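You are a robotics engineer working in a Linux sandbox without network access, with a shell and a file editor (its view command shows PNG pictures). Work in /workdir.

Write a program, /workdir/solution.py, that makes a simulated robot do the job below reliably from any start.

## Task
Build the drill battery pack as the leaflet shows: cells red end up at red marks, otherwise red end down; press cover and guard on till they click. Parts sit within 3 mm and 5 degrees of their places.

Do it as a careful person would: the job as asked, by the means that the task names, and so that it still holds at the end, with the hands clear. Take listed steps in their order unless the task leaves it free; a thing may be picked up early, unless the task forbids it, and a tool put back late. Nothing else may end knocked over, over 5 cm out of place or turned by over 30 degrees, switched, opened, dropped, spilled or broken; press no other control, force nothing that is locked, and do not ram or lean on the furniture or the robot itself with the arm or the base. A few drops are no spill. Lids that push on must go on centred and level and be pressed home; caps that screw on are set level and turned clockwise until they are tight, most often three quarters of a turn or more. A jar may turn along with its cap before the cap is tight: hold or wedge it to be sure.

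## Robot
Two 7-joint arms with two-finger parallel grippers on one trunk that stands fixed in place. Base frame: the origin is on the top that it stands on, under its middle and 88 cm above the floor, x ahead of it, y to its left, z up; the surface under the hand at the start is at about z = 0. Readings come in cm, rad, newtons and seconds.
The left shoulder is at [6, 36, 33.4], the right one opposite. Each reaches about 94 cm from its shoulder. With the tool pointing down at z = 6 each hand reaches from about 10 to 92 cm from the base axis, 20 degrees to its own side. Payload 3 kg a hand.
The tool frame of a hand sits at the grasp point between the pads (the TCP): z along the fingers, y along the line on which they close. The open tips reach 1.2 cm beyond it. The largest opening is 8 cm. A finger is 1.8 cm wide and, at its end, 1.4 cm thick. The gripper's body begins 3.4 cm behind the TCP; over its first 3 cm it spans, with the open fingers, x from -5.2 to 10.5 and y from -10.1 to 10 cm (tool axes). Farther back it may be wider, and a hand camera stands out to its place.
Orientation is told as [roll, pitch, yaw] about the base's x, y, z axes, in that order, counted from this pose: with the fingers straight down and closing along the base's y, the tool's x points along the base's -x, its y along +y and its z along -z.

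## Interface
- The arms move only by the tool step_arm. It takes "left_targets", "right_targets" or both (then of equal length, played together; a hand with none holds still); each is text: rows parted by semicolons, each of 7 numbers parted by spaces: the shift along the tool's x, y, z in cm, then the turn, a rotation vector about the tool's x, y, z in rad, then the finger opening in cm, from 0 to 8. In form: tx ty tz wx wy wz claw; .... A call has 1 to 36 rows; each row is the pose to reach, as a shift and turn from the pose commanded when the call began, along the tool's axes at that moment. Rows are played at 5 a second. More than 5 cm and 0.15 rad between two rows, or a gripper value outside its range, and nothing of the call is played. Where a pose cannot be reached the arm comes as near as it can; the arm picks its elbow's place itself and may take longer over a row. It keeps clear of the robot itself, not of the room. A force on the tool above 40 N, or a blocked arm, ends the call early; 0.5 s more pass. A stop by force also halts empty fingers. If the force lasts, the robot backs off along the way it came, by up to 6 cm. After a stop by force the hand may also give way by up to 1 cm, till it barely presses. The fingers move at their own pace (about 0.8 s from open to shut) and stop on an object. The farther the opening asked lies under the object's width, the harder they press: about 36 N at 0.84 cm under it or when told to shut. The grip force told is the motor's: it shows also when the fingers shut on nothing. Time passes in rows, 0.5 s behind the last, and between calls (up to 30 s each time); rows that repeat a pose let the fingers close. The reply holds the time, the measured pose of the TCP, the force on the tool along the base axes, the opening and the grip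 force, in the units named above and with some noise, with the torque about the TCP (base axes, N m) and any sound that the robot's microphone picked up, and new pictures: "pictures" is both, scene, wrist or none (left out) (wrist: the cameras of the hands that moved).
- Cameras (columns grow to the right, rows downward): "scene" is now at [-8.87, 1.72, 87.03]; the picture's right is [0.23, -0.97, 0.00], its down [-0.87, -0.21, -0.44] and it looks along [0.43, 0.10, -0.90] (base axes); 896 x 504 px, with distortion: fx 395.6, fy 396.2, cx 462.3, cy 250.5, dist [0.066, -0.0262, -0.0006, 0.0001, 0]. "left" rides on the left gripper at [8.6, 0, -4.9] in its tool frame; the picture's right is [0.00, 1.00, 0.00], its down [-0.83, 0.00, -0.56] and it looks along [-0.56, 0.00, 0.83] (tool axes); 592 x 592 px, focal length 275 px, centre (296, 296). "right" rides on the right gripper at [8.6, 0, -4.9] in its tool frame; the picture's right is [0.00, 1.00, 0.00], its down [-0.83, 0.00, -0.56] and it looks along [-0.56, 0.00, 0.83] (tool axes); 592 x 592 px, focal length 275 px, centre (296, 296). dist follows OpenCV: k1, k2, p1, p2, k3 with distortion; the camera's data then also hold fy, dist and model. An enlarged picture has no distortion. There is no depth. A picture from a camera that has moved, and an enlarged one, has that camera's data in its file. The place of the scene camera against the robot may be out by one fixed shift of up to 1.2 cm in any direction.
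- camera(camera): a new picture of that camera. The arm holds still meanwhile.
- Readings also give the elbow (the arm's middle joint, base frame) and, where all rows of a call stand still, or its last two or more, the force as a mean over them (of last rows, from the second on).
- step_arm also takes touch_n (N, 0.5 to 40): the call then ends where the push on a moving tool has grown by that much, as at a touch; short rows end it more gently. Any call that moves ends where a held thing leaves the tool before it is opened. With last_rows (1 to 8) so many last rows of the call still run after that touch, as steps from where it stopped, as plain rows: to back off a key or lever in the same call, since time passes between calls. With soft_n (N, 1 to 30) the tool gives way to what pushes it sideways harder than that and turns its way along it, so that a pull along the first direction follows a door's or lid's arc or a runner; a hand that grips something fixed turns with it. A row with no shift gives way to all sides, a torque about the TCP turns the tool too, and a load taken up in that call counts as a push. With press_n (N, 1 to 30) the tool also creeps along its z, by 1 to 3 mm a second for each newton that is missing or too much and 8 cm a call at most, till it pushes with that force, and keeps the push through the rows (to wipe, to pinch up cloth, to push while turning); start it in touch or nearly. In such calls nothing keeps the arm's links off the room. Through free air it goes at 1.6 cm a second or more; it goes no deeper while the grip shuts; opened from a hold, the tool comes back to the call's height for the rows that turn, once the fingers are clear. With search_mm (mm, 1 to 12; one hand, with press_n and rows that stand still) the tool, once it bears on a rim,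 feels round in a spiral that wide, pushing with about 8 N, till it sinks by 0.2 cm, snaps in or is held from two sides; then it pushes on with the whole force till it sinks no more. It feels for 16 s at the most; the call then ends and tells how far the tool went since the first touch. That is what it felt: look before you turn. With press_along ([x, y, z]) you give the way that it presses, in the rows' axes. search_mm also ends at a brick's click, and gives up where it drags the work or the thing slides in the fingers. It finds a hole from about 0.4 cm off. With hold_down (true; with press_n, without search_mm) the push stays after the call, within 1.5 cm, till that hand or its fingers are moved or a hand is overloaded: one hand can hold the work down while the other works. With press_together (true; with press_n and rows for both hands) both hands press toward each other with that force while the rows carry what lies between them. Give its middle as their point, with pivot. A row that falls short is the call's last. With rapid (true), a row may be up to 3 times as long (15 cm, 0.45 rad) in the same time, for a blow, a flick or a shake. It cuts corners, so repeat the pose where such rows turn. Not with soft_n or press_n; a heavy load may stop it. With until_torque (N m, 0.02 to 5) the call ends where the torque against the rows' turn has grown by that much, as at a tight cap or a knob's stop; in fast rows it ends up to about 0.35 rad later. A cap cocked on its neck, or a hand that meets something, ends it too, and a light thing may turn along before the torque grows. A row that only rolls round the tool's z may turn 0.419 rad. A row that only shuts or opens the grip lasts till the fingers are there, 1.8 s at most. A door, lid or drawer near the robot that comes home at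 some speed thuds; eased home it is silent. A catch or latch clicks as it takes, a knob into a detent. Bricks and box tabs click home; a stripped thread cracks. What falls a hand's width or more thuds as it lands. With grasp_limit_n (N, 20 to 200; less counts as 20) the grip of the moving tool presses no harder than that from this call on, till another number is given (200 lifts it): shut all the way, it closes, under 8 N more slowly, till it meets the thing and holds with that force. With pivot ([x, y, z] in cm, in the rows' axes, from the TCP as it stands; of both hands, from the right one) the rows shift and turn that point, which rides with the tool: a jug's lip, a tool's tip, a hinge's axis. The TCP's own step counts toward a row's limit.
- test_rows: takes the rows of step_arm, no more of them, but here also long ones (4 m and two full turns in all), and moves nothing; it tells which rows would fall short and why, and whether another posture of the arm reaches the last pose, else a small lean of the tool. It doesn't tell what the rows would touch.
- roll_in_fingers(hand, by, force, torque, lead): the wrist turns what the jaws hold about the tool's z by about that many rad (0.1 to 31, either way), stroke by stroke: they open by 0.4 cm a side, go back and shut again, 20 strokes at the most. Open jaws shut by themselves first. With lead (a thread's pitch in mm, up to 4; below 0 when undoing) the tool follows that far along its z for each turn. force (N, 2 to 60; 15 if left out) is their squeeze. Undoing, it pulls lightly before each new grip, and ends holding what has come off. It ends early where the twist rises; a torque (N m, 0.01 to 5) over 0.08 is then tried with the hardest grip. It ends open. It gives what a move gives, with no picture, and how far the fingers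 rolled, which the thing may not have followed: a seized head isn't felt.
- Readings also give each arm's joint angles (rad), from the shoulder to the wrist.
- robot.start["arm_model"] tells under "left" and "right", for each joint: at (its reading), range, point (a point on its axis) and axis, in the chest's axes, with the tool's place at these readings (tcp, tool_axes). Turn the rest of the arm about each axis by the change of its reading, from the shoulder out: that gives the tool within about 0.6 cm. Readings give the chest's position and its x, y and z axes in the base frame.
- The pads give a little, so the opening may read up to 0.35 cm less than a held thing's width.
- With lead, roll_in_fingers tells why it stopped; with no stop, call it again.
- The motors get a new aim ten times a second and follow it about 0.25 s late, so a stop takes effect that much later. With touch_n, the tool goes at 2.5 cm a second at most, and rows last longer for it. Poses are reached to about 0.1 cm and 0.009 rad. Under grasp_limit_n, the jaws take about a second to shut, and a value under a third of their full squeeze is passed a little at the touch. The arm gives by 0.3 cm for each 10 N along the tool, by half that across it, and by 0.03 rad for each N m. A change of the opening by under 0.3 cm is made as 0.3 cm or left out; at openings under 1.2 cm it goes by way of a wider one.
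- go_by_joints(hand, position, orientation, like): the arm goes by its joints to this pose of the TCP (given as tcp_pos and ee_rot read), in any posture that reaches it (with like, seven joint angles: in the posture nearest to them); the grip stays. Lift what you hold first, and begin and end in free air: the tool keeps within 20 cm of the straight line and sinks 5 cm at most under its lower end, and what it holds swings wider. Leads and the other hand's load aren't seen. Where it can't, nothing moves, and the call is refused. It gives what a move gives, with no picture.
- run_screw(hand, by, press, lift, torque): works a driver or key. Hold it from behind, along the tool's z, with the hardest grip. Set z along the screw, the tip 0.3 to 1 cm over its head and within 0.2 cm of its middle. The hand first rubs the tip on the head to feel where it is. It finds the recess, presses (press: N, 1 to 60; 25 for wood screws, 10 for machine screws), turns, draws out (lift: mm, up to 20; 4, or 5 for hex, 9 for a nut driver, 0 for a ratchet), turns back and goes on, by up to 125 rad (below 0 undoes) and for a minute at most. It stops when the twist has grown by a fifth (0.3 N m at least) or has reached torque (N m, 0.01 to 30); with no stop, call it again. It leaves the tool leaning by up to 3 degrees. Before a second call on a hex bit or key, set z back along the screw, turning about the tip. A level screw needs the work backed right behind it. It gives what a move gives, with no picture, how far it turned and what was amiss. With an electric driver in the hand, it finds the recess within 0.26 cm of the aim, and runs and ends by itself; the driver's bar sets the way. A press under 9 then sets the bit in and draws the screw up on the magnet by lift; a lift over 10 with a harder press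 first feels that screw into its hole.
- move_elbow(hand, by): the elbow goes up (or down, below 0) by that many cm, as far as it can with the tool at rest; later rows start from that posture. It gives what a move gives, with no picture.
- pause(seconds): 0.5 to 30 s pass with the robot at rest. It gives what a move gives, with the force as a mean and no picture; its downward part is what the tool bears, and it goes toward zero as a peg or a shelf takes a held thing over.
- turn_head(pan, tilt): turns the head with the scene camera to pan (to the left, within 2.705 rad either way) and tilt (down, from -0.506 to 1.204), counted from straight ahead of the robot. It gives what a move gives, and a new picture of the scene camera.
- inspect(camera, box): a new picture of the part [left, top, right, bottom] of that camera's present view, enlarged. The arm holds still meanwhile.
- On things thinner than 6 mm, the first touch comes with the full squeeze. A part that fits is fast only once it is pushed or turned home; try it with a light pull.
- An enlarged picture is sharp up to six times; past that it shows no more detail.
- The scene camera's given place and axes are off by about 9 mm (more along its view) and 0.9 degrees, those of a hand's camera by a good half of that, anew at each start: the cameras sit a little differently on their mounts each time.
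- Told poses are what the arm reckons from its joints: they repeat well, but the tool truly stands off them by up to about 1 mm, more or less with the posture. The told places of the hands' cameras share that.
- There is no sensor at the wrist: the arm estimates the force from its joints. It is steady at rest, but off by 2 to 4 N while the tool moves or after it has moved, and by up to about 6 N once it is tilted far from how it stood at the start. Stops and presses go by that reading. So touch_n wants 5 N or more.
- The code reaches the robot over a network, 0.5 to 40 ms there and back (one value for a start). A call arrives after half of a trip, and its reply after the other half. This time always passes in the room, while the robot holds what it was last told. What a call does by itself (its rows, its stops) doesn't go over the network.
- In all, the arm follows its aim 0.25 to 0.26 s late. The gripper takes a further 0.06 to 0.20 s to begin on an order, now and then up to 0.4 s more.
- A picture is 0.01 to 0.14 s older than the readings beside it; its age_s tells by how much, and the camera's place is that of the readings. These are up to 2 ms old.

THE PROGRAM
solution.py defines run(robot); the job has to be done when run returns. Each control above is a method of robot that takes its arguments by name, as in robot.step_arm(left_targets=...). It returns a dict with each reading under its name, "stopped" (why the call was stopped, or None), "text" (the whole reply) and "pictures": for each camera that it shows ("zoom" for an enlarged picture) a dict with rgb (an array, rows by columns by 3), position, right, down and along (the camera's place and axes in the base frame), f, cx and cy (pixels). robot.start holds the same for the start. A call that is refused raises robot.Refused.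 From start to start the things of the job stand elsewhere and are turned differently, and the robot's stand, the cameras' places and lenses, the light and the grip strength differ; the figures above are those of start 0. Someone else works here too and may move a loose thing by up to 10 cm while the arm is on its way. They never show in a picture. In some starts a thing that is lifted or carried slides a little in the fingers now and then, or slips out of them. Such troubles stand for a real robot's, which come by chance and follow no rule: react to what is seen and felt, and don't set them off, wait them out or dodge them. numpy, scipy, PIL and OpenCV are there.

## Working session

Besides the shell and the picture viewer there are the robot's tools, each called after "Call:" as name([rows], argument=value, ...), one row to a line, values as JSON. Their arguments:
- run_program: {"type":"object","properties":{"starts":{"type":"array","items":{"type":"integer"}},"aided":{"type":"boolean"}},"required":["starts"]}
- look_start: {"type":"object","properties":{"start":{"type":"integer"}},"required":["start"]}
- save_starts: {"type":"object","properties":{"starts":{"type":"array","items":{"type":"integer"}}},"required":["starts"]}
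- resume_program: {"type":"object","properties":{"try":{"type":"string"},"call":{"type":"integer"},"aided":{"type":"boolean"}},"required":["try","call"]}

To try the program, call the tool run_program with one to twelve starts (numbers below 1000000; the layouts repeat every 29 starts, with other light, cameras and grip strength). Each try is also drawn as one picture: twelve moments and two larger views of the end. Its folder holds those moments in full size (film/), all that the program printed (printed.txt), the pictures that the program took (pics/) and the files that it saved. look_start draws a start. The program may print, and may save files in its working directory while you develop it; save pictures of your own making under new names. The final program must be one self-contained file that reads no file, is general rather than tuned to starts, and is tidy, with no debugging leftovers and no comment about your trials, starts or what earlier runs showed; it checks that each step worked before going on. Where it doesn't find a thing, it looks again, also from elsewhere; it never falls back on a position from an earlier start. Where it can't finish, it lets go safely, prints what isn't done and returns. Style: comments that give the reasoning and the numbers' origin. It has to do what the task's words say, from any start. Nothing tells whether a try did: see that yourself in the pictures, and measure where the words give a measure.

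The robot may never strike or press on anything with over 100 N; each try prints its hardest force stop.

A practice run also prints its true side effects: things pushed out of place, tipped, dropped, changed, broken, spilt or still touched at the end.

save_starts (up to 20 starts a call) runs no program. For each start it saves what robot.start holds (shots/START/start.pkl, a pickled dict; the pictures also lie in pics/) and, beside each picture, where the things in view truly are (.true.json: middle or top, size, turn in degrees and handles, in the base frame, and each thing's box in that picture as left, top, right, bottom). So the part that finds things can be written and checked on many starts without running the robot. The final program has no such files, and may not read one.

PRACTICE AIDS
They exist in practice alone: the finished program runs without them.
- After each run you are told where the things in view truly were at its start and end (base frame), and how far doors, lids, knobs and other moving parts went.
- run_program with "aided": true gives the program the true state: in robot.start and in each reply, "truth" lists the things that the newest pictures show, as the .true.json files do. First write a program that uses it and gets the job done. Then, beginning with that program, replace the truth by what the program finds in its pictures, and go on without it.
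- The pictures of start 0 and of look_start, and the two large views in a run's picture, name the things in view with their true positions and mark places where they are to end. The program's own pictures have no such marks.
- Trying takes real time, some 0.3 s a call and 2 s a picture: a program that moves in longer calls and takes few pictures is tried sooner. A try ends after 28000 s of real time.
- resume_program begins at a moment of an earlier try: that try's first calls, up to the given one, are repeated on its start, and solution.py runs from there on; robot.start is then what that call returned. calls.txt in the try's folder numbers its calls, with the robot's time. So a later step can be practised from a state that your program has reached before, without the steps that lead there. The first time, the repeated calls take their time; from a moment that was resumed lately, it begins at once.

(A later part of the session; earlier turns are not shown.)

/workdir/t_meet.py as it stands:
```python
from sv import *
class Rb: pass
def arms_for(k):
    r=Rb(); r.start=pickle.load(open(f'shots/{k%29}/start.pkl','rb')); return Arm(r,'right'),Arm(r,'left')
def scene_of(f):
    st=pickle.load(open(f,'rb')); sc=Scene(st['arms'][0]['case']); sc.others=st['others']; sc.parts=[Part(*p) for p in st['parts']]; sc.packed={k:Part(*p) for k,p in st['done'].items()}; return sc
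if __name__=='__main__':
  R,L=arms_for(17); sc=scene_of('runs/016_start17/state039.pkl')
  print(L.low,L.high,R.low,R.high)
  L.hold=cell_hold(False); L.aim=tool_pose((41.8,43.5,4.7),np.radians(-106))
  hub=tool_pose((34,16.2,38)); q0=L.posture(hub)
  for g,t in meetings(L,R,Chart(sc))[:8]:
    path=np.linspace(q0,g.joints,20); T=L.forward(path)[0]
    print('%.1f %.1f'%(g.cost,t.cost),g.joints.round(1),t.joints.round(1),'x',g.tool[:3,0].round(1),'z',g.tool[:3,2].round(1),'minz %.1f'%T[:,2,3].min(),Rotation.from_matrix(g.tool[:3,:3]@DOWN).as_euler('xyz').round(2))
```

```bash
cd /workdir && cat src/e_plan.py
```

```text
# ---------------------------------------------------------------- planning

# A way to hold a part: its pose in the tool frame, its width between the pads, how much wider the
# fingers open to take it, and a cost.
Hold = namedtuple('Hold', 'frame width gap cost')
# A pose of one arm for taking or leaving a part.
Stand = namedtuple('Stand', 'cost arm hold tool joints')
NOWHERE = Stand(np.inf, None, None, None, None)
# Which part to move, and the stands at which that begins and ends.
Route = namedtuple('Route', 'cost part pick place')

CELL_GRIP = 2.2                     # room for the fingertips along a cell: half its length, and less than stands out of a pocket
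# Gaps. With the narrow one a finger fits between the two rows of cells; the loose one spans the guard's diagonal.
NARROW, WIDE, LOOSE = 0.6, 1.4, 2.6
PITCHES = (0, 0.25, -0.25, -0.35, 0.45, -0.45, 0.65)
# Costs for keeping none, one, two, ... of the chart's margins.
FINGER_COSTS = np.array([np.inf, 1.5, 0.6, 0.1, 0, 0])
HAND_COSTS = np.array([np.inf, 6, 3, 1, 0.3, 0])
HANDOVER_COST, DETOUR_COST, WORST_COST = 2.5, 3, 30
# A shove begins this far short of a part, and moves it by enough for the box on the hand to pass a knob above it.
RUN_UP, SHOVE = 0.6, 4.5


def tip_depth(pitch):
    """How far the fingertips' lowest edge lies under the TCP, with 0.25 to spare."""
    return TIP * np.cos(pitch) + 0.9 * abs(np.sin(pitch)) + 0.25


def cell_hold(red_free, lean=0.0, offset=0.0, grip=CELL_GRIP):
    """A cell held by one end; the other end leans this far from the tool's z, away from the camera."""
    frame = turn(y=-lean) @ shift(offset, 0, CELL_HALF - grip + tip_depth(lean)) @ turn(x=0 if red_free else PI)
    return Hold(frame, 2 * CELL_R, WIDE, 0.0)


def holds(part):
    """The ways to hold a part as it lies. Leaning gains reach and room; a deep grip outlasts a slide."""
    if part.kind == 'cell' and part.upright:
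        ways = [cell_hold(part.frame[2, 2] < 0, lean)._replace(cost=4 * lean ** 2 + 2 * (lean < 0))
                for lean in (0, 0.25, -0.2, 0.45, 0.65)]
    elif part.kind == 'cell':
        ways = [cell_hold(red_free, PI / 2 - pitch, tip_depth(pitch) - CELL_R + rise, grip)
                ._replace(cost=2 * pitch ** 2 + 4 * rise + 2 * (CELL_GRIP - grip))
                for pitch, rise, grip, red_free in product((0, 0.15, 0.25, 0.33, 0.42, 0.6, 0.8), (0, 0.3), (CELL_GRIP, 1.6), (False, True))]
    else:
        x, half, _, low, high, _ = SHAPES[part.kind][-1]    # the tower, the chimney or the guard itself
        rises = (0, 0.35, 0.6) if part.kind == 'guard' else (0,)
        ways = [Hold(inverse(tool_pose((x, 0, max(high - 2, low + tip_depth(pitch)) + rise), quarter * PI / 2, pitch)),
                     2 * half[1 - quarter % 2], WIDE, 4 * pitch ** 2 + 4 * rise)
                for pitch, rise, quarter in product(PITCHES, rises, range(4))]
    gaps = (NARROW, LOOSE) if part.kind == 'guard' or part.kind == 'cell' and not part.upright else (NARROW,)
    return ways + [way._replace(gap=gap, cost=way.cost + 3) for gap in gaps for way in ways]


def spun(frame, count):
    return [frame @ turn(z=2 * PI * k / count) for k in range(count)]


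def alike(part, gap):
    """The poses as which a part can be taken from above with this gap.

    A cell looks the same in many. And loose fingers may come down askew, where the hand has more
    room, since they turn a light part as they close.
    """
    if part.kind == 'guard' and gap == LOOSE:
        level = shift(*apply(part.frame, (0, 0, GUARD_TOP / 2))) @ shift(z=-GUARD_TOP / 2)
        return [level @ turn(z=heading(part.frame) + yaw) for yaw in np.linspace(-PI / 4, PI / 4, 9)]
    if part.kind != 'cell':
        return [part.frame]
    if part.upright:
        return spun(part.frame, 24)
    frame = part.frame @ turn(z=np.arctan2(-part.frame[2, 1], -part.frame[2, 0]))   # its x points down
    if gap == LOOSE:
        return [frame @ turn(x=yaw) for yaw in (0.2, -0.2, 0.4, -0.4)]
    return [frame @ turn(z=roll) for roll in (0, 0.08, -0.08)]


def best_stand(arm, hold, frames, opening, chart, limit=WORST_COST, avoid=()):
    """The cheapest clear and reachable pose with the held part at one of the frames.

    Room is quick to look up and postures are slow to find, so the search goes in the order of
    room and ends where no later pose can gain 0.4 on the best one.
    """
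    tools = np.reshape(frames, (-1, 4, 4)) @ inverse(hold.frame)
    span = np.linalg.norm(apply_all(tools, arm.flange[None])[:, 0] - arm.pivots[0], axis=1)
    possible = (span < 86) & (tools[:, 2, 2] < 0.9)     # stretched out, the arm spans 86 to its flange
    tools, span = tools[possible], span[possible]
    if not len(tools):
        return NOWHERE
    costs = (FINGER_COSTS[chart.room(apply_all(tools, finger_points(opening)), 0)]
             + HAND_COSTS[chart.room(apply_all(tools, HAND_POINTS))]
             + 4 * np.maximum(tools[:, 2, 2], 0)                                # pointing up, the wrist hangs low
             + 0.1 * (1 - tools[:, :3, 0] @ arm.aim[:3, 0]))                    # a short turn is quicker
    for side, tried in avoid:
        costs += 6 * (side == arm.side) * (np.linalg.norm((tools - tried) * (5, 5, 5, 1), axis=(1, 2)) < 2.5)
    best = NOWHERE
    for k in np.argsort(costs + 0.01 * abs(span - 50)):
        if costs[k] + 0.4 > min(best.cost, limit):
            break
        joints = arm.posture(tools[k], chart=chart)
        if joints is None:
            continue
        # Close to the shoulder, the way straight up can be harder on the arm than the pose itself.
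        line = [joints]
        for rise in (7, 16, 25) if span[k] < 35 else ():
            line.append(None if line[-1] is None else arm.posture(shift(z=rise) @ tools[k], line[-1]))
        cost = costs[k] + (np.inf if line[-1] is None else arm.strain(np.array(line)).max())
        if cost < min(best.cost, limit):
            best = Stand(cost, arm, hold, tools[k], joints)
    return best


def other_end(hold):
    """How the second hand holds a cell that it has taken by the free end."""
    return cell_hold(hold.frame[:3, 2] @ hold.frame[:3, 3] < 0)


def best_route(arms, scene, parts, goals, avoid, limit=WORST_COST, exact=True):
    """The cheapest route of one of the parts to one of the goals, or None.

    If the two stands are of different arms, the part is a cell and changes hands in between.
    """
    chart, best, places = Chart(scene), None, {}

    def place_for(arm, hold):
        key = arm.side, hold.frame.round(3).tobytes()
        if key not in places:
            places[key] = best_stand(arm, hold, goals, hold.width + NARROW / 2, chart)
        return places[key]

    def serves(part, hold):
        # The guard is too small to show its lean in the fingers, so for the pack it is taken level and square.
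        return not exact or part.kind != 'guard' or part.frame[2, 2] > 0.997 and hold.gap != LOOSE

    parts = sorted(parts, key=lambda part: length(part.frame[:2, 3] - scene.case[:2, 3]))
    options = [(hold.cost + HANDOVER_COST * (giver is not taker), part, hold, giver, taker)
               for part in parts for hold in holds(part) for giver, taker in product(arms, arms)
               if serves(part, hold) and (giver is taker or part.kind == 'cell')]
    for cost, part, hold, giver, taker in sorted(options, key=lambda option: option[0]):
        if cost + 0.4 > limit:
            break
        place = place_for(taker, hold if giver is taker else other_end(hold))
        cost += place.cost
        if cost + 0.4 < limit:
            pick = best_stand(giver, hold, alike(part, hold.gap), hold.width + hold.gap, chart, limit - cost, avoid)
            if pick.arm:
                limit = cost + pick.cost
                best = Route(limit, part, pick, place)
    return best


def shoves(arms, scene, part, avoid):
    """The stands from which one finger of the open hand can push a part aside, each with the way of its push.

    The hand is then off to one side and higher than in a grip, so it keeps clear of what hangs over the part.
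    """
    if part.kind == 'guard':
        ways = spun(shift(*apply(part.frame, (0, 0, GUARD_TOP / 2))) @ turn(z=heading(scene.case)), 12)
    elif part.kind == 'cell' and not part.upright:      # it rolls across its axis
        ways = spun(shift(*part.frame[:3, 3]) @ turn(z=np.arctan2(part.frame[1, 2], part.frame[0, 2])), 2)
    else:
        return []
    chart, found = Chart(scene, [part]), []
    for way in ways:                                    # the push goes along its y
        start = apply(inverse(way) @ part.frame, skin(part.kind, 0.8))[:, 1].min() - RUN_UP
        # A finger's face is 4 from the hand's middle and its back 5.4. It does best low down and at the part's middle.
        options = list(product((0, 0.7, -0.7, 1.4, -1.4), (start + 4, start - 5.4), (-0.7, -0.2, 0.1), (0, PI), PITCHES))
        tools = np.array([way @ tool_pose((x, y, z + tip_depth(pitch)), yaw, pitch) for x, y, z, yaw, pitch in options])
        swept = [np.concatenate([apply_all(tools, points) + k * way[:3, 1] for k in np.linspace(0, RUN_UP + SHOVE, 6)], 1)
                 for points in (finger_points(8), HAND_POINTS)]
        costs = (FINGER_COSTS[chart.room(swept[0], 0)] + HAND_COSTS[chart.room(swept[1])]
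                 + [0.5 * abs(x) + z + 0.7 for x, _, z, _, _ in options])
        stand = min((best_stand(arm, Hold(np.eye(4), 8, 0, 0), tools[costs < costs.min() + 0.2], 8, chart, avoid=avoid)
                     for arm in arms), key=lambda each: each.cost)
        if stand.arm:
            found.append((stand._replace(cost=max(stand.cost, costs.min())), way[:3, 1]))
    return found


def meetings(giver, taker, chart):
    """Pairs of stands, the easiest first, at which the taker has the free end of the giver's cell."""
    hold = other_end(giver.hold)
    body = cKDTree(apply(inverse(giver.hold.frame), HAND_POINTS))
    rolls = [roll for roll in (0, PI)                   # the fingers stay parallel and the hands 1.5 cm apart
             if body.query(apply(turn(z=roll) @ inverse(hold.frame), HAND_POINTS))[0].min() > 1.5]
    # The cell's free end points across to the taker's side, midway between the two arms.
    across = np.sign(taker.pivots[0, 1]) * np.sign(giver.hold.frame[:3, 2] @ giver.hold.frame[:3, 3])
    found = []
    for slope, slant, (x, z) in product((0, 0.5, -0.5), (0, 0.5, -0.5), ((38, 30), (34, 32))):
        if sum(give.cost + take.cost < 2.5 for give, take in found) > 3:
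            break
        for frame in spun(shift(x, 0, z) @ turn(z=slant) @ turn(x=slope - across * PI / 2), 8):
            give = best_stand(giver, giver.hold, [frame], 4, chart, 5)
            if give.arm:
                take = best_stand(taker, hold, [frame @ turn(z=roll) for roll in rolls], 4, chart, 5)
                if take.arm:
                    found.append((give, take))
    return sorted(found, key=lambda pair: pair[0].cost + pair[1].cost)


def free_spots(scene, part, count=3):
    """Poses for a part on level wood, with room for the hand all round and within both arms' reach."""
    chart = Chart(scene, [part])
    grid = apply(at_height(scene.case, 0), block((-34, 34), (-6, 20), (0, 0), 1.5))
    axes = turn(z=heading(scene.case))
    half = np.add(SHAPES[part.kind][0][1], 0.5 if part.kind in ('plate', 'cover') else 1.3)
    plan = grid[:, None] + apply(axes, block((-half[0], half[0]), (-half[1], half[1]), (0.3, 0.3), 0.8))
    on_board = scene.inside(BOARD, plan)
    grid[:, 2] = BOARD_TOP * on_board.any(1)
    plan[..., 2] += grid[:, 2:]
    room = chart.room(plan, 0) * (on_board.all(1) == on_board.any(1))
    # The hand reaches out by 11 from the fingers, and passes over what is lower than 5.
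    clear = cv2.distanceTransform(np.uint8(chart.layers[0].reshape(chart.shape) < 5), cv2.DIST_L2, 3) * chart.grain
    order = np.argsort(np.linalg.norm(grid[:, :2] - (36, 5), axis=1) / 4 - room
                       - np.minimum(clear.reshape(-1)[chart.index(grid)], 12))
    spots = []
    for spot in grid[order][room[order] > 1]:
        if len(spots) < count and all(length(spot - other) > 5 for other in spots):
            spots.append(spot)
    if part.kind == 'cell':
        return [frame for spot in spots for end in (0, PI) for frame in spun(shift(*spot) @ shift(z=CELL_HALF) @ turn(x=end), 8)]
    return [frame for spot in spots for frame in spun(shift(*spot) @ axes, 4 if part.kind == 'guard' else 2)]
```

```bash
cd /workdir && cat src/f_job.py
```

```text
# ---------------------------------------------------------------- the job

# Heights of the parts' frames in the finished pack, over the case's top face.
SEATS = {'cell': 0.15, 'plate': 2.3, 'cover': -1.1, 'guard': 6.1}
# How far over its seat a part is measured in the hand: clear of the pack even if it has slid and tipped.
HOVERS = {'cell': 6, 'plate': 5, 'cover': 11, 'guard': 3}
# A part that stops higher than this over its seat has caught on a rim.
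CAUGHT = {'cell': 0.5, 'plate': 0.35, 'cover': 0.9, 'guard': 0.9}
TOUCH = 8                           # N; the force reading wanders by up to 4 N while the tool moves
FAR_SIDE = 54                       # behind this x stand tall machines with levers, so swings stay short of it

# Where the hands look from: x and y from the case's middle, z, yaw, pitch. Close-ups of the case
# from three sides calibrate the camera; wide views from both long sides of the board show the parts.
FIRST_LOOKS = {'left': [(38, 19, 28, 0, 0.4), (38, 5, 34, 0, 0.4), (38, 32, 38, 0, 0.4)],
               'right': [(36, 2, 30, 0, 0.3), (36, -15, 34, 0, 0.3), (36, 20, 34, 0, 0.3)]}
CLOSE_UPS = {'left': [(9, -5, 17, 0, 0.5), (6, -6, 20, -PI / 2, 0), (7, -3, 20, -PI, 0)],
             'right': [(6, -7, 14, 0, 0.6), (3.6, 0.4, 16, PI / 2, 0), (-0.8, 0, 16, PI, 0)]}
WIDE_VIEWS = {'left': [(13, 24, 34, -PI, 0.1), (10, 34, 38, -0.7 * PI, 0.2), (8, 28, 36, 0, 0.4), (1, 27, 46, 0, 0.45)],
              'right': [(13, 13, 30, PI, 0.1), (11.5, -5, 30, PI, 0), (10, -24, 30, PI, 0), (0, -22, 38, 0, 0.45),
                        (-2, 8, 38, 0, 0.45)]}
TOP_VIEW = (6, 0, 20, 0, 0.6)       # at this pitch the camera looks straight down


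class Lost(Trouble):
    """A part is not where it was thought to be."""


class Job:
    def __init__(self, robot):
        self.robot = robot
        self.arms = self.right, self.left = Arm(robot, 'right'), Arm(robot, 'left')
        self.scene, self.red_up = None, {}              # red_up tells each pocket's mark, by (column, row)
        self.avoid = []                                 # grips that went wrong

    def other(self, arm):
        return self.left if arm is self.right else self.right

    # -- getting about

    def glide(self, arm, *goals, **options):
        arrived = arm.glide(*goals, **options)
        self.check_load(arm)
        return arrived

    def check_load(self, arm):
        if arm.load and arm.opening < arm.hold.width - 0.7:
            part, arm.load = arm.load, None
            raise Lost(f'the {part.kind} slipped out of the {arm.side} hand')

    def outfit(self, arm):
        """Points on a hand and on its load, which may have slid, in the tool frame."""
        if not arm.load:
            return np.r_[HAND_POINTS, finger_points(arm.grip)]
        load = apply(arm.hold.frame, skin(arm.load.kind, 0.8))
        return np.r_[HAND_POINTS, finger_points(arm.hold.width), load + (0, 0, 1.5)]

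    def swing_over(self, arm, goal, joints=None):
        """Lifts the hand and swings it above the goal at the lowest clear height; returns whether there is one."""
        other, points = self.other(arm), self.outfit(arm)
        chart = Chart(self.scene, [arm.load, other.load]) if self.scene else None
        beside = cKDTree(apply(other.tool, self.outfit(other)))
        refused = set()
        for needed, height in product((4, 2), (16, 22, 30, 40)):
            start, end = (at_height(each, max(each[2, 3], height)) for each in (arm.aim, goal))
            first, last = arm.posture(start, arm.joints), arm.posture(end, joints)
            if first is None or last is None or height in refused:
                continue
            path = np.linspace(first, last, 3 + int(14 * abs(last - first).max()))
            tools = arm.forward(path)[0]
            swept = apply_all(tools, points)
            under_way = np.linalg.norm(tools[:, None, :2, 3] - tools[[0, -1], :2, 3], axis=2).min(1) > 12
            if (swept[under_way, :, 0] > FAR_SIDE).any():
                continue
            if chart and min(chart.room(swept).min(), chart.room(arm.link_points(path)).min() + 3) < needed:
                continue
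            if beside.query(swept.reshape(-1, 3), distance_upper_bound=2)[0].min() < 2:
                continue
            arm.parked = False
            if start[2, 3] > arm.aim[2, 3] + 0.3 and not self.glide(arm, start, pace=4):
                raise Trouble(f'the {arm.side} hand was stopped on its way up')
            arrived = arm.swing(end, last)
            self.check_load(arm)
            if arrived:
                return True
            if arrived is not None:
                raise Lost(f'the {arm.side} hand was stopped on its way')
            refused.add(height)
        return False

    def travel(self, arm, goal, joints=None):
        """Brings the hand above the goal. Where one swing would go too wide, it comes in close to the robot between two."""
        hub = tool_pose((34, 0.45 * arm.pivots[0, 1], 38))
        if not (self.swing_over(arm, goal, joints) or self.swing_over(arm, hub) and self.swing_over(arm, goal, joints)):
            raise Trouble(f'the {arm.side} hand has no clear way')

    def park(self, arm):
        """Takes an arm high up and out to its own side."""
        if not arm.parked:
            self.travel(arm, tool_pose((28, 1.55 * arm.pivots[0, 1], 48)))
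            arm.parked = True

    # -- looking

    def visit(self, arm, spot, origin=(0, 0)):
        """Goes to a looking place; returns whether it could."""
        x, y, z, yaw, pitch = spot
        self.park(self.other(arm))
        try:
            self.travel(arm, tool_pose((origin[0] + x, origin[1] + y, z), yaw, pitch))
        except Trouble:
            return False
        return True

    def calibrate(self, arm):
        """Finds the case, and from it the camera's mount and white balance. Returns the wide views taken.

        The close-ups give the mount's place. Its roll shows best in the wide views, which lie far apart.
        """
        for spot in FIRST_LOOKS[arm.side]:
            if arm.case is None and self.visit(arm, spot):
                first = arm.look()
                arm.case = find_case(first, (spot[0] - 6, spot[1]), 30)
        if arm.case is None:
            raise Trouble('the case is nowhere to be seen')
        sightings, misses = [], []

        def sight(view):
            rough = find_case(view, arm.case[:2, 3], 10)
            if rough is not None:
                seen, share = fit_part([view], 'case', rough, [1, 1, 1, 0.1, 0.1, 0.1], (0.5, 0.25, 0.12, 0.08))
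                if share > 0.7:
                    sightings.append((view, inverse(view.frame) @ seen))
                    arm.case, miss = calibrate(arm.camera, sightings)
                    misses.append(miss)
            return view

        sight(first)
        close = [sight(arm.look(apply(arm.case, block((-9, 9), (-5, 5), (0, 0), 20))))
                 for spot in CLOSE_UPS[arm.side] if self.visit(arm, spot, arm.case[:2, 3])]
        wide = [first] + [sight(view) for view in self.look_around(arm)]
        if len(close) < 2 or len(sightings) < 4 or misses[-1] > 0.12:
            raise Trouble(f'the {arm.side} camera could not be calibrated')
        colours = mark_colours(close, arm.case)
        self.red_up = {pocket: green < 0.6 * red for pocket, (red, green, _) in colours.items()}
        white = np.median([colour for pocket, colour in colours.items() if not self.red_up[pocket]], axis=0)
        arm.camera.balance = np.float32(white.mean() / white)
        return wide

    def look_around(self, arm, lift=0):
        return [arm.look() for x, y, z, yaw, pitch in WIDE_VIEWS[arm.side]
                if self.visit(arm, (x, y, z + lift, yaw, pitch), arm.case[:2, 3])]

    def survey(self):
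        """The first look at everything. The start pictures count too."""
        views = [arm.view(self.robot.start['pictures'][arm.side]) for arm in self.arms
                 if length(arm.tool[:3, 3] - self.robot.start[arm.side + '_tcp_pos']) < 0.01]
        for arm in self.arms:                           # straight back, away from the machines
            if arm.aim[0, 3] > 40:
                arm.glide(shift(x=38 - arm.aim[0, 3]) @ arm.aim, pace=4)
        for arm in (self.left, self.right):
            views += self.calibrate(arm)
        self.scene = Scene(self.right.case)
        self.find_parts(views, [])

    def find_parts(self, views, known):
        """Finds the loose parts anew, other than the known ones; returns whether none is missing."""
        scene = self.scene
        scene.parts = list(known)
        for kind, count in COUNTS.items():
            scene.find(views, kind, count - sum(part.kind == kind for part in [*scene.packed.values(), *known]))
        scene.carve(views)
        return len(scene.parts) + len(scene.packed) == sum(COUNTS.values())

    def check_cells(self):
        """Sees from above which pockets are filled rightly, and returns the cells that are upside down."""
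        arm, wrong = self.right, []
        if not self.visit(arm, TOP_VIEW, arm.case[:2, 3]):
            raise Trouble('the case cannot be looked into')
        views = [arm.look(apply(arm.case, block((-9, 9), (-5, 5), (0, 3), 20)))]
        for pocket, red_up in self.red_up.items():
            seat = self.seats(pocket)[0]
            upright = shift(*seat[:3, 3])
            # Each end shows its colour in a ring between its contact and its rim.
            green, red = (shown(views, apply(upright, ring((radius + CELL_R) / 2, CELL_HALF)), colour) > 0.55
                          for radius, colour in zip(CONTACT_R, ('green', 'red')))
            self.scene.packed.pop(pocket, None)
            if red if red_up else green:
                self.scene.packed[pocket] = Part('cell', seat)
            elif red or green:
                wrong.append(Part('cell', seat @ turn(x=PI)))
        return wrong

    def look_again(self, lift):
        """A new survey, by the second arm too if the first one's views do not show all parts."""
        wrong = [] if 'plate' in self.scene.packed else self.check_cells()
        views = []
        for arm in self.arms:
            views += self.look_around(arm, lift)
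            if self.find_parts(views, wrong):
                break

    def find_held(self, viewer, holder):
        """Measures where the holder's part sits in its fingers, for it may have slid and tipped.

        Returns whether the part could be made out.
        """
        kind, tool, held = holder.load.kind, holder.tool, holder.hold.frame
        points = apply(tool @ held, skin(kind, 0.8))
        view = viewer.look(np.r_[points + 1, points - (1, 1, 2)])
        reaches = (0.6, 0.3, 0.15, 0.08)
        # Pads that hold it well leave it free only to move along their faces. Mostly it has not moved at all.
        fits = [fit_part([view], kind, tool @ held, [0.5, 0.08, 0.5, 0.01, 0.2, 0.01], reaches[first:], tool[:3, :3])
                for first in (2, 0)]
        best = fits[int(fits[1][1] > fits[0][1] + 0.02)]
        for sag, across, pivot, along in product((0, 0.15, -0.15), (0, 0.7, -0.7), (0, 0.25, -0.25), (0, 0.7, 1.4)):
            if best[1] < 0.75:
                guess = tool @ turn(x=sag, y=pivot) @ shift(across, 0, along) @ held
                fit = fit_part([view], kind, guess, [0.5, 0.3, 0.5, 0.1, 0.2, 0.03], reaches, tool[:3, :3])
                best = max(best, fit, key=lambda each: each[1])
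        if best[1] > 0.5:
            holder.hold = holder.hold._replace(frame=inverse(tool) @ best[0])
        return best[1] > 0.5

    # -- taking and leaving

    def reach(self, part, stand):
        """Looks at a part from just above, in case it has been moved, and brings the fingers down beside it."""
        arm, hold = stand.arm, stand.hold
        self.park(self.other(arm))
        self.travel(arm, shift(z=6) @ stand.tool, stand.joints)
        arm.grip = hold.width + hold.gap
        if not arm.glide(shift(z=6) @ stand.tool, hold=1):
            raise Trouble(f'the {arm.side} hand did not get above the {part.kind}')
        view = arm.look()
        frame, share = self.scene.refit(view, part)
        if share < 0.5 or length(frame[:3, 3] - part.frame[:3, 3]) > 0.9:
            raise Lost(f'the {part.kind} is not where it was')
        taken = frame @ inverse(part.frame) @ stand.tool @ hold.frame
        part.frame = frame
        self.scene.carve([view])
        stand = best_stand(arm, hold, [taken], arm.grip, Chart(self.scene))
        if not stand.arm or not arm.can_glide(shift(z=5) @ stand.tool, stand.tool):
            raise Trouble(f'there is no room to take the {part.kind} this way')
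        if not arm.glide(shift(z=5) @ stand.tool, stand.tool, pace=1, hold=1, touch_n=TOUCH):
            raise Lost(f'the {arm.side} hand touched something on its way to the {part.kind}')

    def shove(self, part, stand, way):
        """Pushes a part aside, slowly so that it does not roll on."""
        arm = stand.arm
        self.avoid.append((arm.side, stand.tool))
        self.reach(part, stand)
        start = arm.aim
        arm.glide(shift(*way * (RUN_UP + SHOVE)) @ start, pace=0.25, hold=1, touch_n=TOUCH)
        part.frame = shift(*way * max((arm.tool - start)[:3, 3] @ way - RUN_UP, 0)) @ part.frame
        if not arm.glide(shift(*-way) @ arm.aim, shift(*-way) @ shift(z=6) @ arm.aim, pace=1):
            raise Lost(f'the {arm.side} hand did not get clear of the {part.kind}')
        self.avoid.pop()

    def grasp(self, arm, part, hold):
        arm.set_grip(0)
        over = 0.2                                      # the pads give, so the opening reads low rather than high
        if part.kind == 'guard' and hold.gap == LOOSE:  # it may stay askew, up to its diagonal, and slip square later
            hold, over = hold._replace(width=2 * min(GUARD_HALF)), 1.6
        elif part.kind == 'guard' and abs(arm.opening - hold.width) > 0.22:
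            # Its sides differ by only 0.4, so the fingers tell better than a picture which they have.
            hold = hold._replace(frame=hold.frame @ turn(z=PI / 2), width=2 * sum(GUARD_HALF) - hold.width)
        if not -0.4 < arm.opening - hold.width < over:
            arm.set_grip(hold.width + hold.gap)
            raise Lost(f'the {arm.side} hand did not get hold of the {part.kind}')
        arm.load, arm.hold = part, hold

    def let_go(self, arm, retreat, gap):
        part, arm.load = arm.load, None
        part.frame = arm.tool @ arm.hold.frame
        arm.set_grip(max(arm.hold.width, arm.opening) + gap)
        if not arm.glide(retreat, pace=2):
            raise Lost(f'the {arm.side} hand did not get clear of the {part.kind}')

    def hand_over(self, giver):
        """Passes a cell to the other hand, which takes it by its free end."""
        taker, part = self.other(giver), giver.load
        for give, take in meetings(giver, taker, Chart(self.scene, [part]))[:8]:
            try:
                self.park(taker)
                self.travel(giver, give.tool, give.joints)
                self.travel(taker, take.tool @ shift(z=-7), take.joints)
                break
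            except Lost:
                raise
            except Trouble:
                continue
        else:
            raise Trouble('the hands cannot meet')
        taker.grip = take.hold.width + take.hold.gap
        if not (self.glide(giver, give.tool) and taker.glide(take.tool @ shift(z=-5), hold=1)):
            raise Trouble('the hands did not meet')
        planned = give.tool @ giver.hold.frame
        if not self.find_held(taker, giver):
            taker.glide(take.tool @ shift(z=-7))
            raise Trouble(f'the cell cannot be made out in the {giver.side} hand')
        tool = giver.tool @ giver.hold.frame @ inverse(planned) @ take.tool
        try:
            if not taker.glide(tool @ shift(z=-3), tool, pace=0.6, hold=1, touch_n=TOUCH):
                raise Trouble('the taking hand touched something')
            self.grasp(taker, part, take.hold)
        except Trouble:
            taker.glide(tool @ shift(z=-7))
            raise
        self.let_go(giver, giver.aim @ shift(z=-7), WIDE)
        self.park(giver)

    def bring_above(self, arm, goals, hover, exact=True):
        """Carries the load over the best of the goals and returns the tool's pose for setting it there."""
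        kind, chart = arm.load.kind, Chart(self.scene, [arm.load])
        trim = arm.case @ inverse(self.scene.case)      # each arm has its own small errors of place

        def plan(frames):
            # The last 0.3 cm are left to touch, so fingertips that come a little low are no obstacle.
            stand = best_stand(arm, arm.hold, shift(z=0.3) @ frames, arm.hold.width + NARROW / 2, chart)
            if not stand.arm:
                raise Trouble(f'the {arm.side} hand has no room to set the {kind} down')
            return stand._replace(tool=shift(z=-0.3) @ stand.tool)

        self.park(self.other(arm))
        stand = plan(np.array(goals))
        self.travel(arm, shift(z=hover) @ stand.tool, stand.joints)
        for _ in range(3):                              # a part that hangs loosely tips again when it is righted
            above = shift(z=hover) @ trim @ stand.tool
            if not self.glide(arm, at_height(above, max(arm.aim[2, 3], above[2, 3])), above):
                raise Trouble(f'the {arm.side} hand did not get the {kind} above its place')
            if not self.find_held(arm, arm) and exact:
                raise Trouble(f'the {kind} cannot be made out in the {arm.side} hand')
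            last, stand = stand, plan((stand.tool @ stand.hold.frame)[None])
            if length(between(last.tool, stand.tool) * (1, 1, 1, 8, 8, 8)) < 0.6:
                return trim @ stand.tool
        raise Trouble(f'the {kind} does not stay put in the {arm.side} hand')

    def lower(self, arm, tool):
        """Lowers the load to a pose of the tool, or until it touches; returns how far above it stopped."""
        self.glide(arm, at_height(tool, arm.aim[2, 3] - 0.5), shift(z=-0.15) @ tool, pace=0.45, touch_n=TOUCH)
        return arm.tool[2, 3] - tool[2, 3]

    def set_aside(self, arm, goals):
        """Stands the load on bare wood."""
        if self.lower(arm, self.bring_above(arm, goals, 5, exact=False)) > 0.9:
            raise Trouble(f'the {arm.load.kind} met something before it stood')
        self.let_go(arm, shift(z=5) @ arm.aim, WIDE)

    def seats(self, step):
        """The poses of a part that finish a step."""
        case = self.scene.case
        if step in self.red_up:
            column, row = step
            return spun(case @ shift(column * PITCH, row * ROW, SEATS['cell']) @ turn(x=0 if self.red_up[step] else PI), 4)
        if step == 'guard':
            return spun(case @ shift(TOWER_X, 0, SEATS[step]), 2)
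        return [case @ shift(z=SEATS[step])]

    def fit_in(self, arm, step):
        """Lowers the load into its seat by touch, feeling for the way in where it catches."""
        part, clicks = arm.load, arm.clicks
        for _ in range(3):
            tool = self.bring_above(arm, self.seats(step), HOVERS[part.kind])
            if self.lower(arm, tool) > CAUGHT[part.kind]:
                arm.push(10, 3, search_mm=3)
                self.check_load(arm)
            if arm.tool[2, 3] - tool[2, 3] < CAUGHT[part.kind]:
                break
        else:
            raise Trouble(f'the {part.kind} does not go in')
        if step in ('cover', 'guard') and not self.press_home(arm, clicks):
            print(f'The {step} has not clicked.')
        self.let_go(arm, at_height(arm.aim, max(16, arm.aim[2, 3] + 6)), NARROW)
        if part.kind != 'cell':                         # the cells are looked at together
            self.confirm(arm, part)
        self.scene.parts.remove(part)
        self.scene.packed[step] = Part(part.kind, self.seats(step)[0])

    def press_home(self, arm, clicks):
        """Presses harder and harder until there is one more click than so many; returns whether there is."""
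        for force in (12, 16, 20, 24, 27, 30, 30):
            if arm.clicks == clicks:
                arm.push(force, 8)
        if arm.clicks == clicks:                        # 30 N is the most to be asked for; each further mm adds 3 N
            arm.glide(shift(z=-0.25) @ arm.aim, pace=0.05, hold=3)
        arm.push(3, 8)                                  # else the hand would spring down when it lets go
        return arm.clicks > clicks

    def confirm(self, arm, part):
        """Looks whether a part that has been let go sits at its place."""
        seat = arm.case @ inverse(self.scene.case) @ self.seats(part.kind)[0]
        frame, share = fit_part([arm.look()], part.kind, seat, [0.3, 0.3, 0.1, 0.03, 0.03, 0.05], (0.6, 0.3, 0.15, 0.1))
        log('  confirm %.2f' % share, between(seat, frame))

    # -- the steps

    def fetch(self, route):
        """Takes a route's part into the hand that is to set it down, and returns that arm."""
        _, part, pick, place = route
        self.avoid.append((pick.arm.side, pick.tool))
        self.reach(part, pick)
        self.grasp(pick.arm, part, pick.hold)
        if place.arm is not pick.arm:
            self.hand_over(pick.arm)
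        self.avoid.pop()
        return place.arm

    def plan(self, parts, step, limit=WORST_COST):
        """The best route for a step, or None; and the free spots, if it first leads to one of those.

        Only the guard is easier to take for such a detour, as any grip will do for it then.
        """
        direct = best_route(self.arms, self.scene, parts, self.seats(step), self.avoid, limit)
        limit = (direct.cost if direct else limit) - DETOUR_COST
        if limit > 0 and (step == 'guard' or not direct):
            spots = free_spots(self.scene, parts[0])
            aside = best_route(self.arms, self.scene, parts, spots, self.avoid, limit, exact=False)
            if aside:
                return aside._replace(cost=aside.cost + DETOUR_COST), spots
        return direct, None

    def plan_shove(self, parts, step, limit):
        """The best shove after which a step costs less than the limit, the shove included, or None."""
        best = None
        for part in parts:
            frame = part.frame
            for stand, way in shoves(self.arms, self.scene, part, self.avoid):
                part.frame = shift(*way * SHOVE) @ frame
                route, _ = self.plan([part], step, limit - DETOUR_COST - stand.cost)
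                part.frame = frame
                if route:
                    best, limit = (part, stand, way), DETOUR_COST + stand.cost + route.cost
        return best

    def do(self, step):
        """Puts one part into the pack. One that lies awkwardly is first shoved aside or set down better."""
        kind = 'cell' if step in self.red_up else step
        for _ in range(5):
            parts = [part for part in self.scene.parts if part.kind == kind]
            if not parts:
                raise Lost(f'there is no {kind} to be seen')
            parts = [part for part in parts if self.scene.inside(JIG, part.frame[:3, 3], -1)] or parts  # those are in the way
            route, spots = self.plan(parts, step)
            cost = route.cost if route else WORST_COST
            shove = self.plan_shove(parts, step, cost) if cost > 3 * DETOUR_COST else None
            if shove:
                self.shove(*shove)
            elif not route:
                raise Lost(f'no hand can take the {kind}')
            elif spots:
                self.set_aside(self.fetch(route), spots)
            else:
                return self.fit_in(self.fetch(route), step)
        raise Trouble(f'the {kind} cannot be brought to the pack')

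    def steps_left(self):
        """The leaflet's steps that are not done: back row, front row, plate, cover, guard."""
        back = int(np.sign(self.scene.case[0, 1]))      # the row that is farther from the robot
        steps = [(column, row) for row in (back, -back) for column in range(-2, 3)] + ['plate', 'cover', 'guard']
        return [step for step in steps if step not in self.scene.packed]

    def build(self):
        """Works through the steps. After a trouble, what is held is put down and what is lost is looked for."""
        failures, lost = 0, False
        while self.steps_left() and failures < 6:
            try:
                for arm in self.arms:
                    if arm.load:
                        self.set_aside(arm, free_spots(self.scene, arm.load))
                if lost:
                    self.look_again(2 * (failures - 1))
                    lost = False
                if self.steps_left()[0] == 'plate' and (self.check_cells() or self.steps_left()[0] != 'plate'):
                    raise Lost('a cell is not in its pocket as marked')
                self.do(self.steps_left()[0])
                failures = 0
            except (Trouble, self.robot.Refused) as trouble:
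                failures, lost = failures + 1, lost or isinstance(trouble, Lost)
                print(f'Trouble: {trouble}.')

    def run(self):
        self.survey()
        self.build()
        for arm in self.arms:
            self.park(arm)
        print(f'Not done: {self.steps_left()}' if self.steps_left() else 'The pack is built.')


def run(robot):
    Job(robot).run()
```

```bash
cd /workdir && cat runs/023_start18/log.txt | cut -c1-260 | head -70
```

```text
  #1 1.6 step r [29.39  2.44 25.87] o8.00 F [-1.0, -1.0, 2.4] q [ 0.8 -0.2  0.2  2.5  0.1  0.8  1. ]  
  #2 2.5 step l [25.7  41.9  33.67] o8.00 F [0.9, -0.3, -0.2] q [ 0.1 -1.3 -0.3  2.9 -0.3  1.5  0. ]  
  #3 5.7 go_b r [ 27.95 -55.81  48.01] o8.00 F [-1.0, 0.5, -0.2] q [-0.7 -0.8 -0.   2.4  0.   1.6 -0.7]  
  #4 8.3 go_b l [44.04 32.98 16.02] o8.00 F [-0.8, 0.1, 0.1] q [ 0.1 -0.2  0.   2.8 -0.   0.5  0.1]  
start [46.5, 32.8, 1.1] yaw 0 tilt 90 open 8.00
  #5 10.4 step l [44.66 30.48 10.02] o8.00 F [0.8, -0.4, 2.2] q [ 1.2  0.3 -1.1  2.9 -0.6 -0.4  0.8]  
  #6 12.2 step l [44.82 30.45  3.79] o8.00 F [0.5, -0.7, 1.1] q [ 0.4  0.5 -0.2  2.9 -0.  -0.6  0.2]  left hand out of reach, approached as far as the arm can: row 6 (row 6: joint 6 at its end (1 is at the shoulder); short by 0.8 cm and 0.0 rad)
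  #7 15.1 step l [44.65 28.17  3.54] o8.00 F [0.6, -1.1, 4.2] q [ 0.5  0.5 -0.2  2.8  0.1 -0.6  0.2] {'touch_n': 8} stopped in row 12 (left hand): the force on the tool changed by as much as was asked; the commanded pose now lies on the row's line, as far alon
  pushed [46.6, 32.1, 1.1] yaw 1 tilt 90 open 8.00
  #8 15.8 step l [44.7  29.24  3.38] o8.00 F [0.9, -2.2, 2.5] q [ 0.5  0.5 -0.2  2.9  0.  -0.6  0.3]  
  #9 17.8 step l [44.72 29.21  9.77] o8.00 F [1.9, -0.6, -0.1] q [ 0.6  0.2 -0.3  2.9  0.2 -0.4  0.1]  
shove (-1.8, 0.1, -1, 'in') [46.6, 31.6, 1.1] yaw 1 tilt 90 open 8.00
  #10 19.0 step l [45.1  33.93  9.99] o8.00 F [1.6, -1.7, 1.8] q [ 0.4  0.2 -0.4  3.  -0.1 -0.4  0.2]  
  #11 20.5 step l [45.23 33.84  3.98] o8.00 F [1.8, -1.7, 2.8] q [ 0.2  0.4 -0.1  2.9  0.  -0.6  0.1]  left hand out of reach, approached as far as the arm can: row 5 (row 5: joint 6 at its end (1 is at the shoulder); short by 0.8 cm and 0.0 rad)
  #12 22.3 step l [45.25 35.03  3.71] o8.00 F [0.9, -2.9, 3.3] q [ 0.   0.4  0.   2.9  0.1 -0.6  0. ] {'touch_n': 8} left hand out of reach, approached as far as the arm can: row 6 (row 6: joint 6 at its end (1 is at the shoulder); short by 0.4 cm and 0.0 rad)
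  pushed [46.6, 31.6, 1.1] yaw 1 tilt 90 open 8.00
  #13 23.1 step l [45.27 34.04  3.69] o8.00 F [0.0, -0.8, 1.8] q [ 0.1  0.4  0.   2.9  0.1 -0.6  0. ]  
  #14 25.0 step l [45.22 34.08 10.01] o8.00 F [0.1, -0.8, -0.6] q [ 0.1  0.2  0.   2.9  0.1 -0.4 -0. ]  
shove (-1.4, -0.7, 1, 'in') [46.6, 31.6, 1.1] yaw 1 tilt 90 open 8.00
  #15 26.2 step l [45.05 38.68 10.02] o8.00 F [0.6, -2.4, 1.4] q [-0.1  0.2 -0.   3.  -0.1 -0.4  0. ]  
  #16 27.7 step l [45.21 38.7   4.07] o8.00 F [0.7, -0.1, 1.1] q [-0.2  0.4  0.1  2.9 -0.  -0.6 -0.1]  left hand out of reach, approached as far as the arm can: row 5 (row 5: joint 6 at its end (1 is at the shoulder); short by 1.0 cm and 0.0 rad)
  #17 29.4 step l [45.21 37.56  3.81] o8.00 F [1.0, 1.3, 0.6] q [-0.   0.4 -0.   2.9 -0.  -0.6  0. ] {'touch_n': 8} left hand out of reach, approached as far as the arm can: row 6 (row 6: joint 6 at its end (1 is at the shoulder); short by 0.4 cm and 0.0 rad)
  pushed [46.6, 31.6, 1.1] yaw 1 tilt 90 open 8.00
  #18 30.2 step l [45.23 38.51  3.79] o8.00 F [0.5, -1.3, 1.0] q [-0.   0.4 -0.1  2.9 -0.1 -0.6  0. ]  
  #19 32.2 step l [45.19 38.57 10.02] o8.00 F [1.1, -1.5, 1.4] q [-0.1  0.2 -0.1  2.9 -0.1 -0.4  0. ]  
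shove (-1.4, -0.7, -1, 'out') [46.6, 31.6, 1.1] yaw 1 tilt 90 open 8.00
  #20 33.9 step l [44.99 24.46 10.06] o8.00 F [0.9, 0.4, 1.0] q [ 0.5  0.2 -0.   2.9  0.7 -0.3 -0.1]  
  #21 35.9 step l [44.98 24.41  3.23] o8.00 F [4.6, -0.5, 21.5] q [ 0.4  0.4  0.1  2.8  0.4 -0.4  0. ]  
  #22 38.0 step l [45.08 26.05  3.34] o8.00 F [6.5, -3.6, 24.0] q [ 0.7  0.5 -0.4  2.8 -0.  -0.4  0.4] {'touch_n': 8} left hand out of reach, approached as far as the arm can: row 8 (row 8: joint 6 at its end (1 is at the shoulder); short by 0.3 cm and 0.017 r
  pushed [46.8, 32.1, 1.1] yaw -4 tilt 90 open 8.00
  #23 38.8 step l [45.15 25.01  3.3 ] o8.00 F [6.4, -1.3, 20.5] q [ 0.7  0.5 -0.4  2.8 -0.  -0.4  0.5]  
  #24 40.7 step l [44.54 25.03  9.28] o8.00 F [2.0, -1.4, 1.6] q [ 0.9  0.2 -0.5  2.9  0.2 -0.4  0.3]  
shove (-1.8, -0.2, 1, 'out') [46.8, 32.0, 1.1] yaw -4 tilt 90 open 8.00
  #25 42.3 step l [45.43 34.39  9.9 ] o8.00 F [0.4, -0.6, 1.6] q [ 0.4  0.2 -0.5  2.9 -0.4 -0.3  0.3]  
  #26 44.1 step l [45.4  34.46  3.23] o8.00 F [1.9, 0.3, 4.5] q [ 0.4  0.5 -0.4  2.8 -0.4 -0.5  0.3]  stopped in row 7 (left hand): the force on the tool passed its limit at 40 N (the readings are from after the stop); the commanded pose is now the measured on
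  #27 45.6 step l [45.41 34.42  3.44] o0.00 F [0.1, 0.2, 7.6] q [ 0.4  0.5 -0.4  2.8 -0.4 -0.5  0.3]  
  shut [47.5, 33.6, 1.1] yaw -23 tilt 90 open 0.00
   in hand [ 0.587 -0.655  0.     0.     0.    -0.332]
  #28 47.4 step l [45.4  34.44  6.13] o0.00 F [0.7, -0.6, -0.6] q [ 0.4  0.3 -0.4  2.9 -0.4 -0.5  0.3]  
  lifted [47.6, 33.7, 1.1] yaw -23 tilt 90 open 0.00
  #29 49.0 step l [45.44 34.39  3.42] o0.00 F [-0.1, -0.7, 8.8] q [ 0.4  0.5 -0.4  2.8 -0.4 -0.5  0.3]  
  #30 50.7 step l [45.44 34.39  3.44] o4.00 F [1.0, -0.1, 2.7] q [ 0.4  0.5 -0.4  2.8 -0.4 -0.5  0.3]  
  #31 52.7 step l [45.38 34.43  9.78] o4.00 F [1.7, -1.1, 0.0] q [ 0.4  0.2 -0.4  2.9 -0.4 -0.3  0.3]  
grip (-1.55, 2.3, 0) [47.9, 34.3, 1.1] yaw -22 tilt 90 open 4.00
  #32 54.0 step l [45.25 32.93 10.03] o8.00 F [1.6, -1.6, 0.5] q [ 0.1  0.2 -0.3  2.8 -0.9 -0.3  0.3]  
  #33 56.0 step l [45.25 32.96  2.3 ] o7.99 F [0.8, -0.6, 11.0] q [ 0.1  0.5 -0.2  2.8 -0.6 -0.6  0.1]  
  #34 57.7 step l [45.23 32.96  2.01] o2.11 F [1.3, 0.6, 5.7] q [ 0.2  0.5 -0.3  2.8 -0.5 -0.6  0.1]  
  shut [47.5, 32.0, 1.1] yaw -21 tilt 90 open 2.11
   in hand [0.491 0.018 0.    0.    0.    0.017]
  #35 58.9 step l [45.21 32.94  4.95] o0.00 F [1.2, -0.3, 0.1] q [ 0.1  0.4 -0.3  2.8 -0.6 -0.5  0.1]  stopped in row 5 (left hand): the held thing left the tool; the commanded pose is now the measured one
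  lifted [47.5, 32.4, 1.1] yaw -22 tilt 90 open 0.00
  #36 60.5 step l [45.34 33.08  3.4 ] o0.00 F [-4.7, 2.7, 38.5] q [ 0.2  0.5 -0.3  2.8 -0.5 -0.6  0.1]  
  #37 63.0 step l [45.37 33.08  3.46] o4.00 F [1.1, -0.3, 1.1] q [ 0.2  0.5 -0.3  2.8 -0.5 -0.6  0.1]  
  #38 64.9 step l [45.33 33.01  8.51] o4.00 F [1.2, -0.3, 0.5] q [ 0.1  0.2 -0.2  2.9 -0.7 -0.4  0.2]  
grip (-2.0, -2.3, 0) [47.6, 32.7, 1.1] yaw -24 tilt 90 open 4.00
  #39 66.3 step l [46.29 32.67 10.1 ] o4.80 F [-0.3, 0.6, 0.2] q [ 0.4  0.2 -0.3  2.9 -0.1 -0.3  0.2]  
  #40 68.4 step l [46.28 32.63  2.  ] o4.80 F [0.4, -0.8, 1.3] q [ 0.3  0.5 -0.2  2.8 -0.2 -0.5  0.3]  
  #41 69.8 step l [46.28 32.63  2.  ] o2.11 F [1.0, -0.2, 1.6] q [ 0.3  0.5 -0.2  2.8 -0.2 -0.5  0.3]  
  shut [48.1, 32.6, 1.1] yaw -1 tilt 90 open 2.11
   in hand [ 0.502 -0.091  0.     0.     0.     0.001]
  #42 71.5 step l [46.22 32.63  5.  ] o2.11 F [0.8, -0.7, 0.4] q [ 0.3  0.4 -0.2  2.8 -0.2 -0.5  0.2]  
  lifted [48.0, 32.6, 4.1] yaw -1 tilt 90 open 2.11
  #43 72.9 step l [46.26 32.63  2.04] o2.11 F [1.1, -1.7, 1.1] q [ 0.3  0.5 -0.2  2.8 -0.2 -0.5  0.3]  
  #44 74.0 step l [46.26 32.62  2.04] o4.01 F [1.1, -1.6, 1.6] q [ 0.3  0.5 -0.2  2.8 -0.2 -0.5  0.3]  
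  #45 76.0 step l [46.31 32.65 10.05] o4.01 F [2.0, 0.1, 0.8] q [ 0.4  0.2 -0.3  2.9 -0.1 -0.3  0.2]  
grip (-1.3, 0, 0.4) [48.1, 32.0, 1.1] yaw -1 tilt 90 open 4.01
  #46 77.4 step l [46.83 32.26 10.04] o4.81 F [0.4, -1.8, 1.0] q [ 0.1  0.2 -0.2  2.9 -0.5 -0.3  0.2]  
  #47 79.5 step l [46.84 32.18  2.08] o4.81 F [1.3, -1.0, 2.5] q [ 0.2  0.5 -0.2  2.8 -0.3 -0.5  0.1]  
  #48 80.9 step l [46.84 32.19  2.09] o2.13 F [1.5, -0.8, 2.7] q [ 0.2  0.5 -0.2  2.8 -0.3 -0.5  0.1]  
  shut [48.0, 31.9, 1.1] yaw -14 tilt 90 open 2.13
```

```bash
cd /workdir
cat t_plan.py; cat tmp/l.py | head -30; cat t_blk.py; ls tmp/st
```

```text
# offline planning of the whole job from a state pkl (uses Job.do with stubs)
from t_meet import *
exec(open('/workdir/src/f_job.py').read())
def desc(s):
    z=s.tool[:3,2]; return '%s c%.1f tilt%.2f yaw%.0f%s'%(s.arm.side[0].upper(),s.cost,np.arccos(np.clip(-z[2],-1,1)),np.degrees(np.arctan2(-s.tool[1,0],-s.tool[0,0])),'' if s.hold.gap==WIDE else ' gap%.1f'%s.hold.gap)
def plan_all(k,sc,thr=4):
    r=Rb(); r.start=pickle.load(open(f'shots/{k%29}/start.pkl','rb')); job=Job(r); job.scene=sc; arms=job.arms
    job.red_up={(c,r):(c%2==0)==(r<0) for r in (1,-1) for c in range(-2,3)}; t0=time.time(); txt=[]; T=[t0]; cur={}
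    def dt(): T.append(time.time()); return T[-1]-T[-2]
    def fetch(route):
        cost,part,pick,place=route; extra=''; d=dt()
        if pick.arm is not place.arm:
            pick.arm.hold=pick.hold; m=meetings(pick.arm,place.arm,Chart(sc)); extra=' meet %d %.1f'%(len(m),m[0][0].cost+m[0][1].cost if m else -1)
        if cost-2.5*bool(extra)>thr or 'meet 0' in extra: txt.append('   %.1f %s (%.0f,%.0f%s) %s -> %s%s [%.0fs]'%(cost,part.kind,*part.frame[:2,3],'' if part.upright else ' lying',desc(pick),desc(place),extra,d))
        part.frame=place.tool@place.hold.frame; place.arm.aim=place.tool; cur['p']=part; dt(); return place.arm
    def fit_in(arm,step): sc.parts.remove(cur['p']); sc.packed[step]=cur['p']
    def aside(arm,spots): txt.append('     aside at %s'%cur['p'].frame[:3,3].round(1))
    def shove(part,stand,way): txt.append('   SHOVE %s %s by %s %s tcp %s [%.0fs]'%(part.kind,part.frame[:3,3].round(1),way.round(2),desc(stand),stand.tool[:3,3].round(1),dt())); part.frame=shift(*way*SHOVE)@part.frame
    job.fetch,job.fit_in,job.set_aside,job.shove=fetch,fit_in,aside,shove
    for step in job.steps_left():
        try: job.do(step)
        except Trouble as e: txt.append('   FAIL %s %s'%(step,e))
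    print(k%29,'%.0fs'%(time.time()-t0)); print('\n'.join(txt),flush=True)
if __name__=='__main__':
    for f in sys.argv[1:]:
        if f.isdigit(): f=f'tmp/st/start{f}/state.pkl'
        sc=scene_of(f); k=int(f.split('start')[1].split('/')[0])
        plan_all(k,sc)
from truth import *
for k in range(29):
    T=things(k)
    cells=[t for t in T if t['name']=='pack cell']
    o={t['name']:t for t in T}
    f=lambda t:'(%.0f,%.0f,%.1f y%d t%d)'%(*t['centre'],t['yaw'],t['tilt'])
    loose=[t for t in cells if not (abs(t['centre'][0]-32.3)<.15 or abs(t['centre'][0]-38.5)<.15) or t['tilt'] not in (0,180)]
    print(k,len(cells),'P',f(o['link plate']) if 'link plate' in o else '','C',f(o['pack cover']) if 'pack cover' in o else '','G',f(o['contact guard']) if 'contact guard' in o else '','I%.0f'%o['tire inflator']['centre'][1] if 'tire inflator' in o else '',' '.join(f(t) for t in loose))
# t_blk.py K kind x y [stage]: nearest misses
from t_hard import *
def blk(k,kind,near=None,stage=None,n=12):
    arms=arms_for(k); sc=staged(f'tmp/st/start{k}/state.pkl',stage or kind); ch=Chart(sc)
    p=min([p for p in sc.parts if p.kind==kind],key=lambda p:0 if near is None else length(p.frame[:2,3]-near)); print(k%29,p.frame[:3,3].round(2),p.frame[:3,2].round(2))
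    out=[]
    for h in holds(p):
        T=np.array(alike(p,h.gap))@inverse(h.frame); FP=finger_points(h.width+h.gap); F=apply_all(T,FP); P=apply_all(T,HAND_POINTS)
        g=P[...,2]-ch.layers[0][ch.index(P)]; fg=F[...,2]-ch.layers[0][ch.index(F)]
        fr,hr=ch.room(F,0),ch.room(P)
        for i in range(len(T)):
            j,jf=g[i].argmin(),fg[i].argmin()
            out.append((min(fr[i],hr[i])+min(g[i,j]-.22,fg[i,jf]-.1,0)-.01*h.cost-.01*((g[i]<.22).sum()+(fg[i]<.1).sum()),h,T[i],fr[i],hr[i],g[i,j],fg[i,jf],HAND_POINTS[j],P[i,j],F[i,jf],(g[i]<.22).sum(),(fg[i]<.1).sum()))
    out.sort(key=lambda e:-e[0]); last=None
    for s,h,t,fr,hr,g,fg,hp,P,F,ng,nf in out:
        if last is not None and abs(t-last).max()<1e-3: continue
        last=t; n-=1
        st=[None if q is None else (round(float(a.strain(q[None])[0]),1),int(ch.room(a.link_points(q[None]))[0])) for a in arms for q in [a.posture(t)]]
        print('gap%.1f c%.1f'%(h.gap,h.cost),t[:3,3].round(1),'z',t[:3,2].round(2),'yaw%.0f'%np.degrees(np.arctan2(-t[1,0],-t[0,0])),'f%d %.2f'%(fr,fg),F.round(1) if fr<1 else '','h%d %.2f'%(hr,g),hp.round(1),P.round(1),st)
        if n==0: break
if __name__=='__main__':
    a=sys.argv; blk(int(a[1]),a[2],(float(a[3]),float(a[4])),*a[5:])
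start0
start2
start30
start32
start34
start35
start36
start37
start38
start39
start40
start42
start43
start48
start49
start51
start52
start55
start56
start57
```

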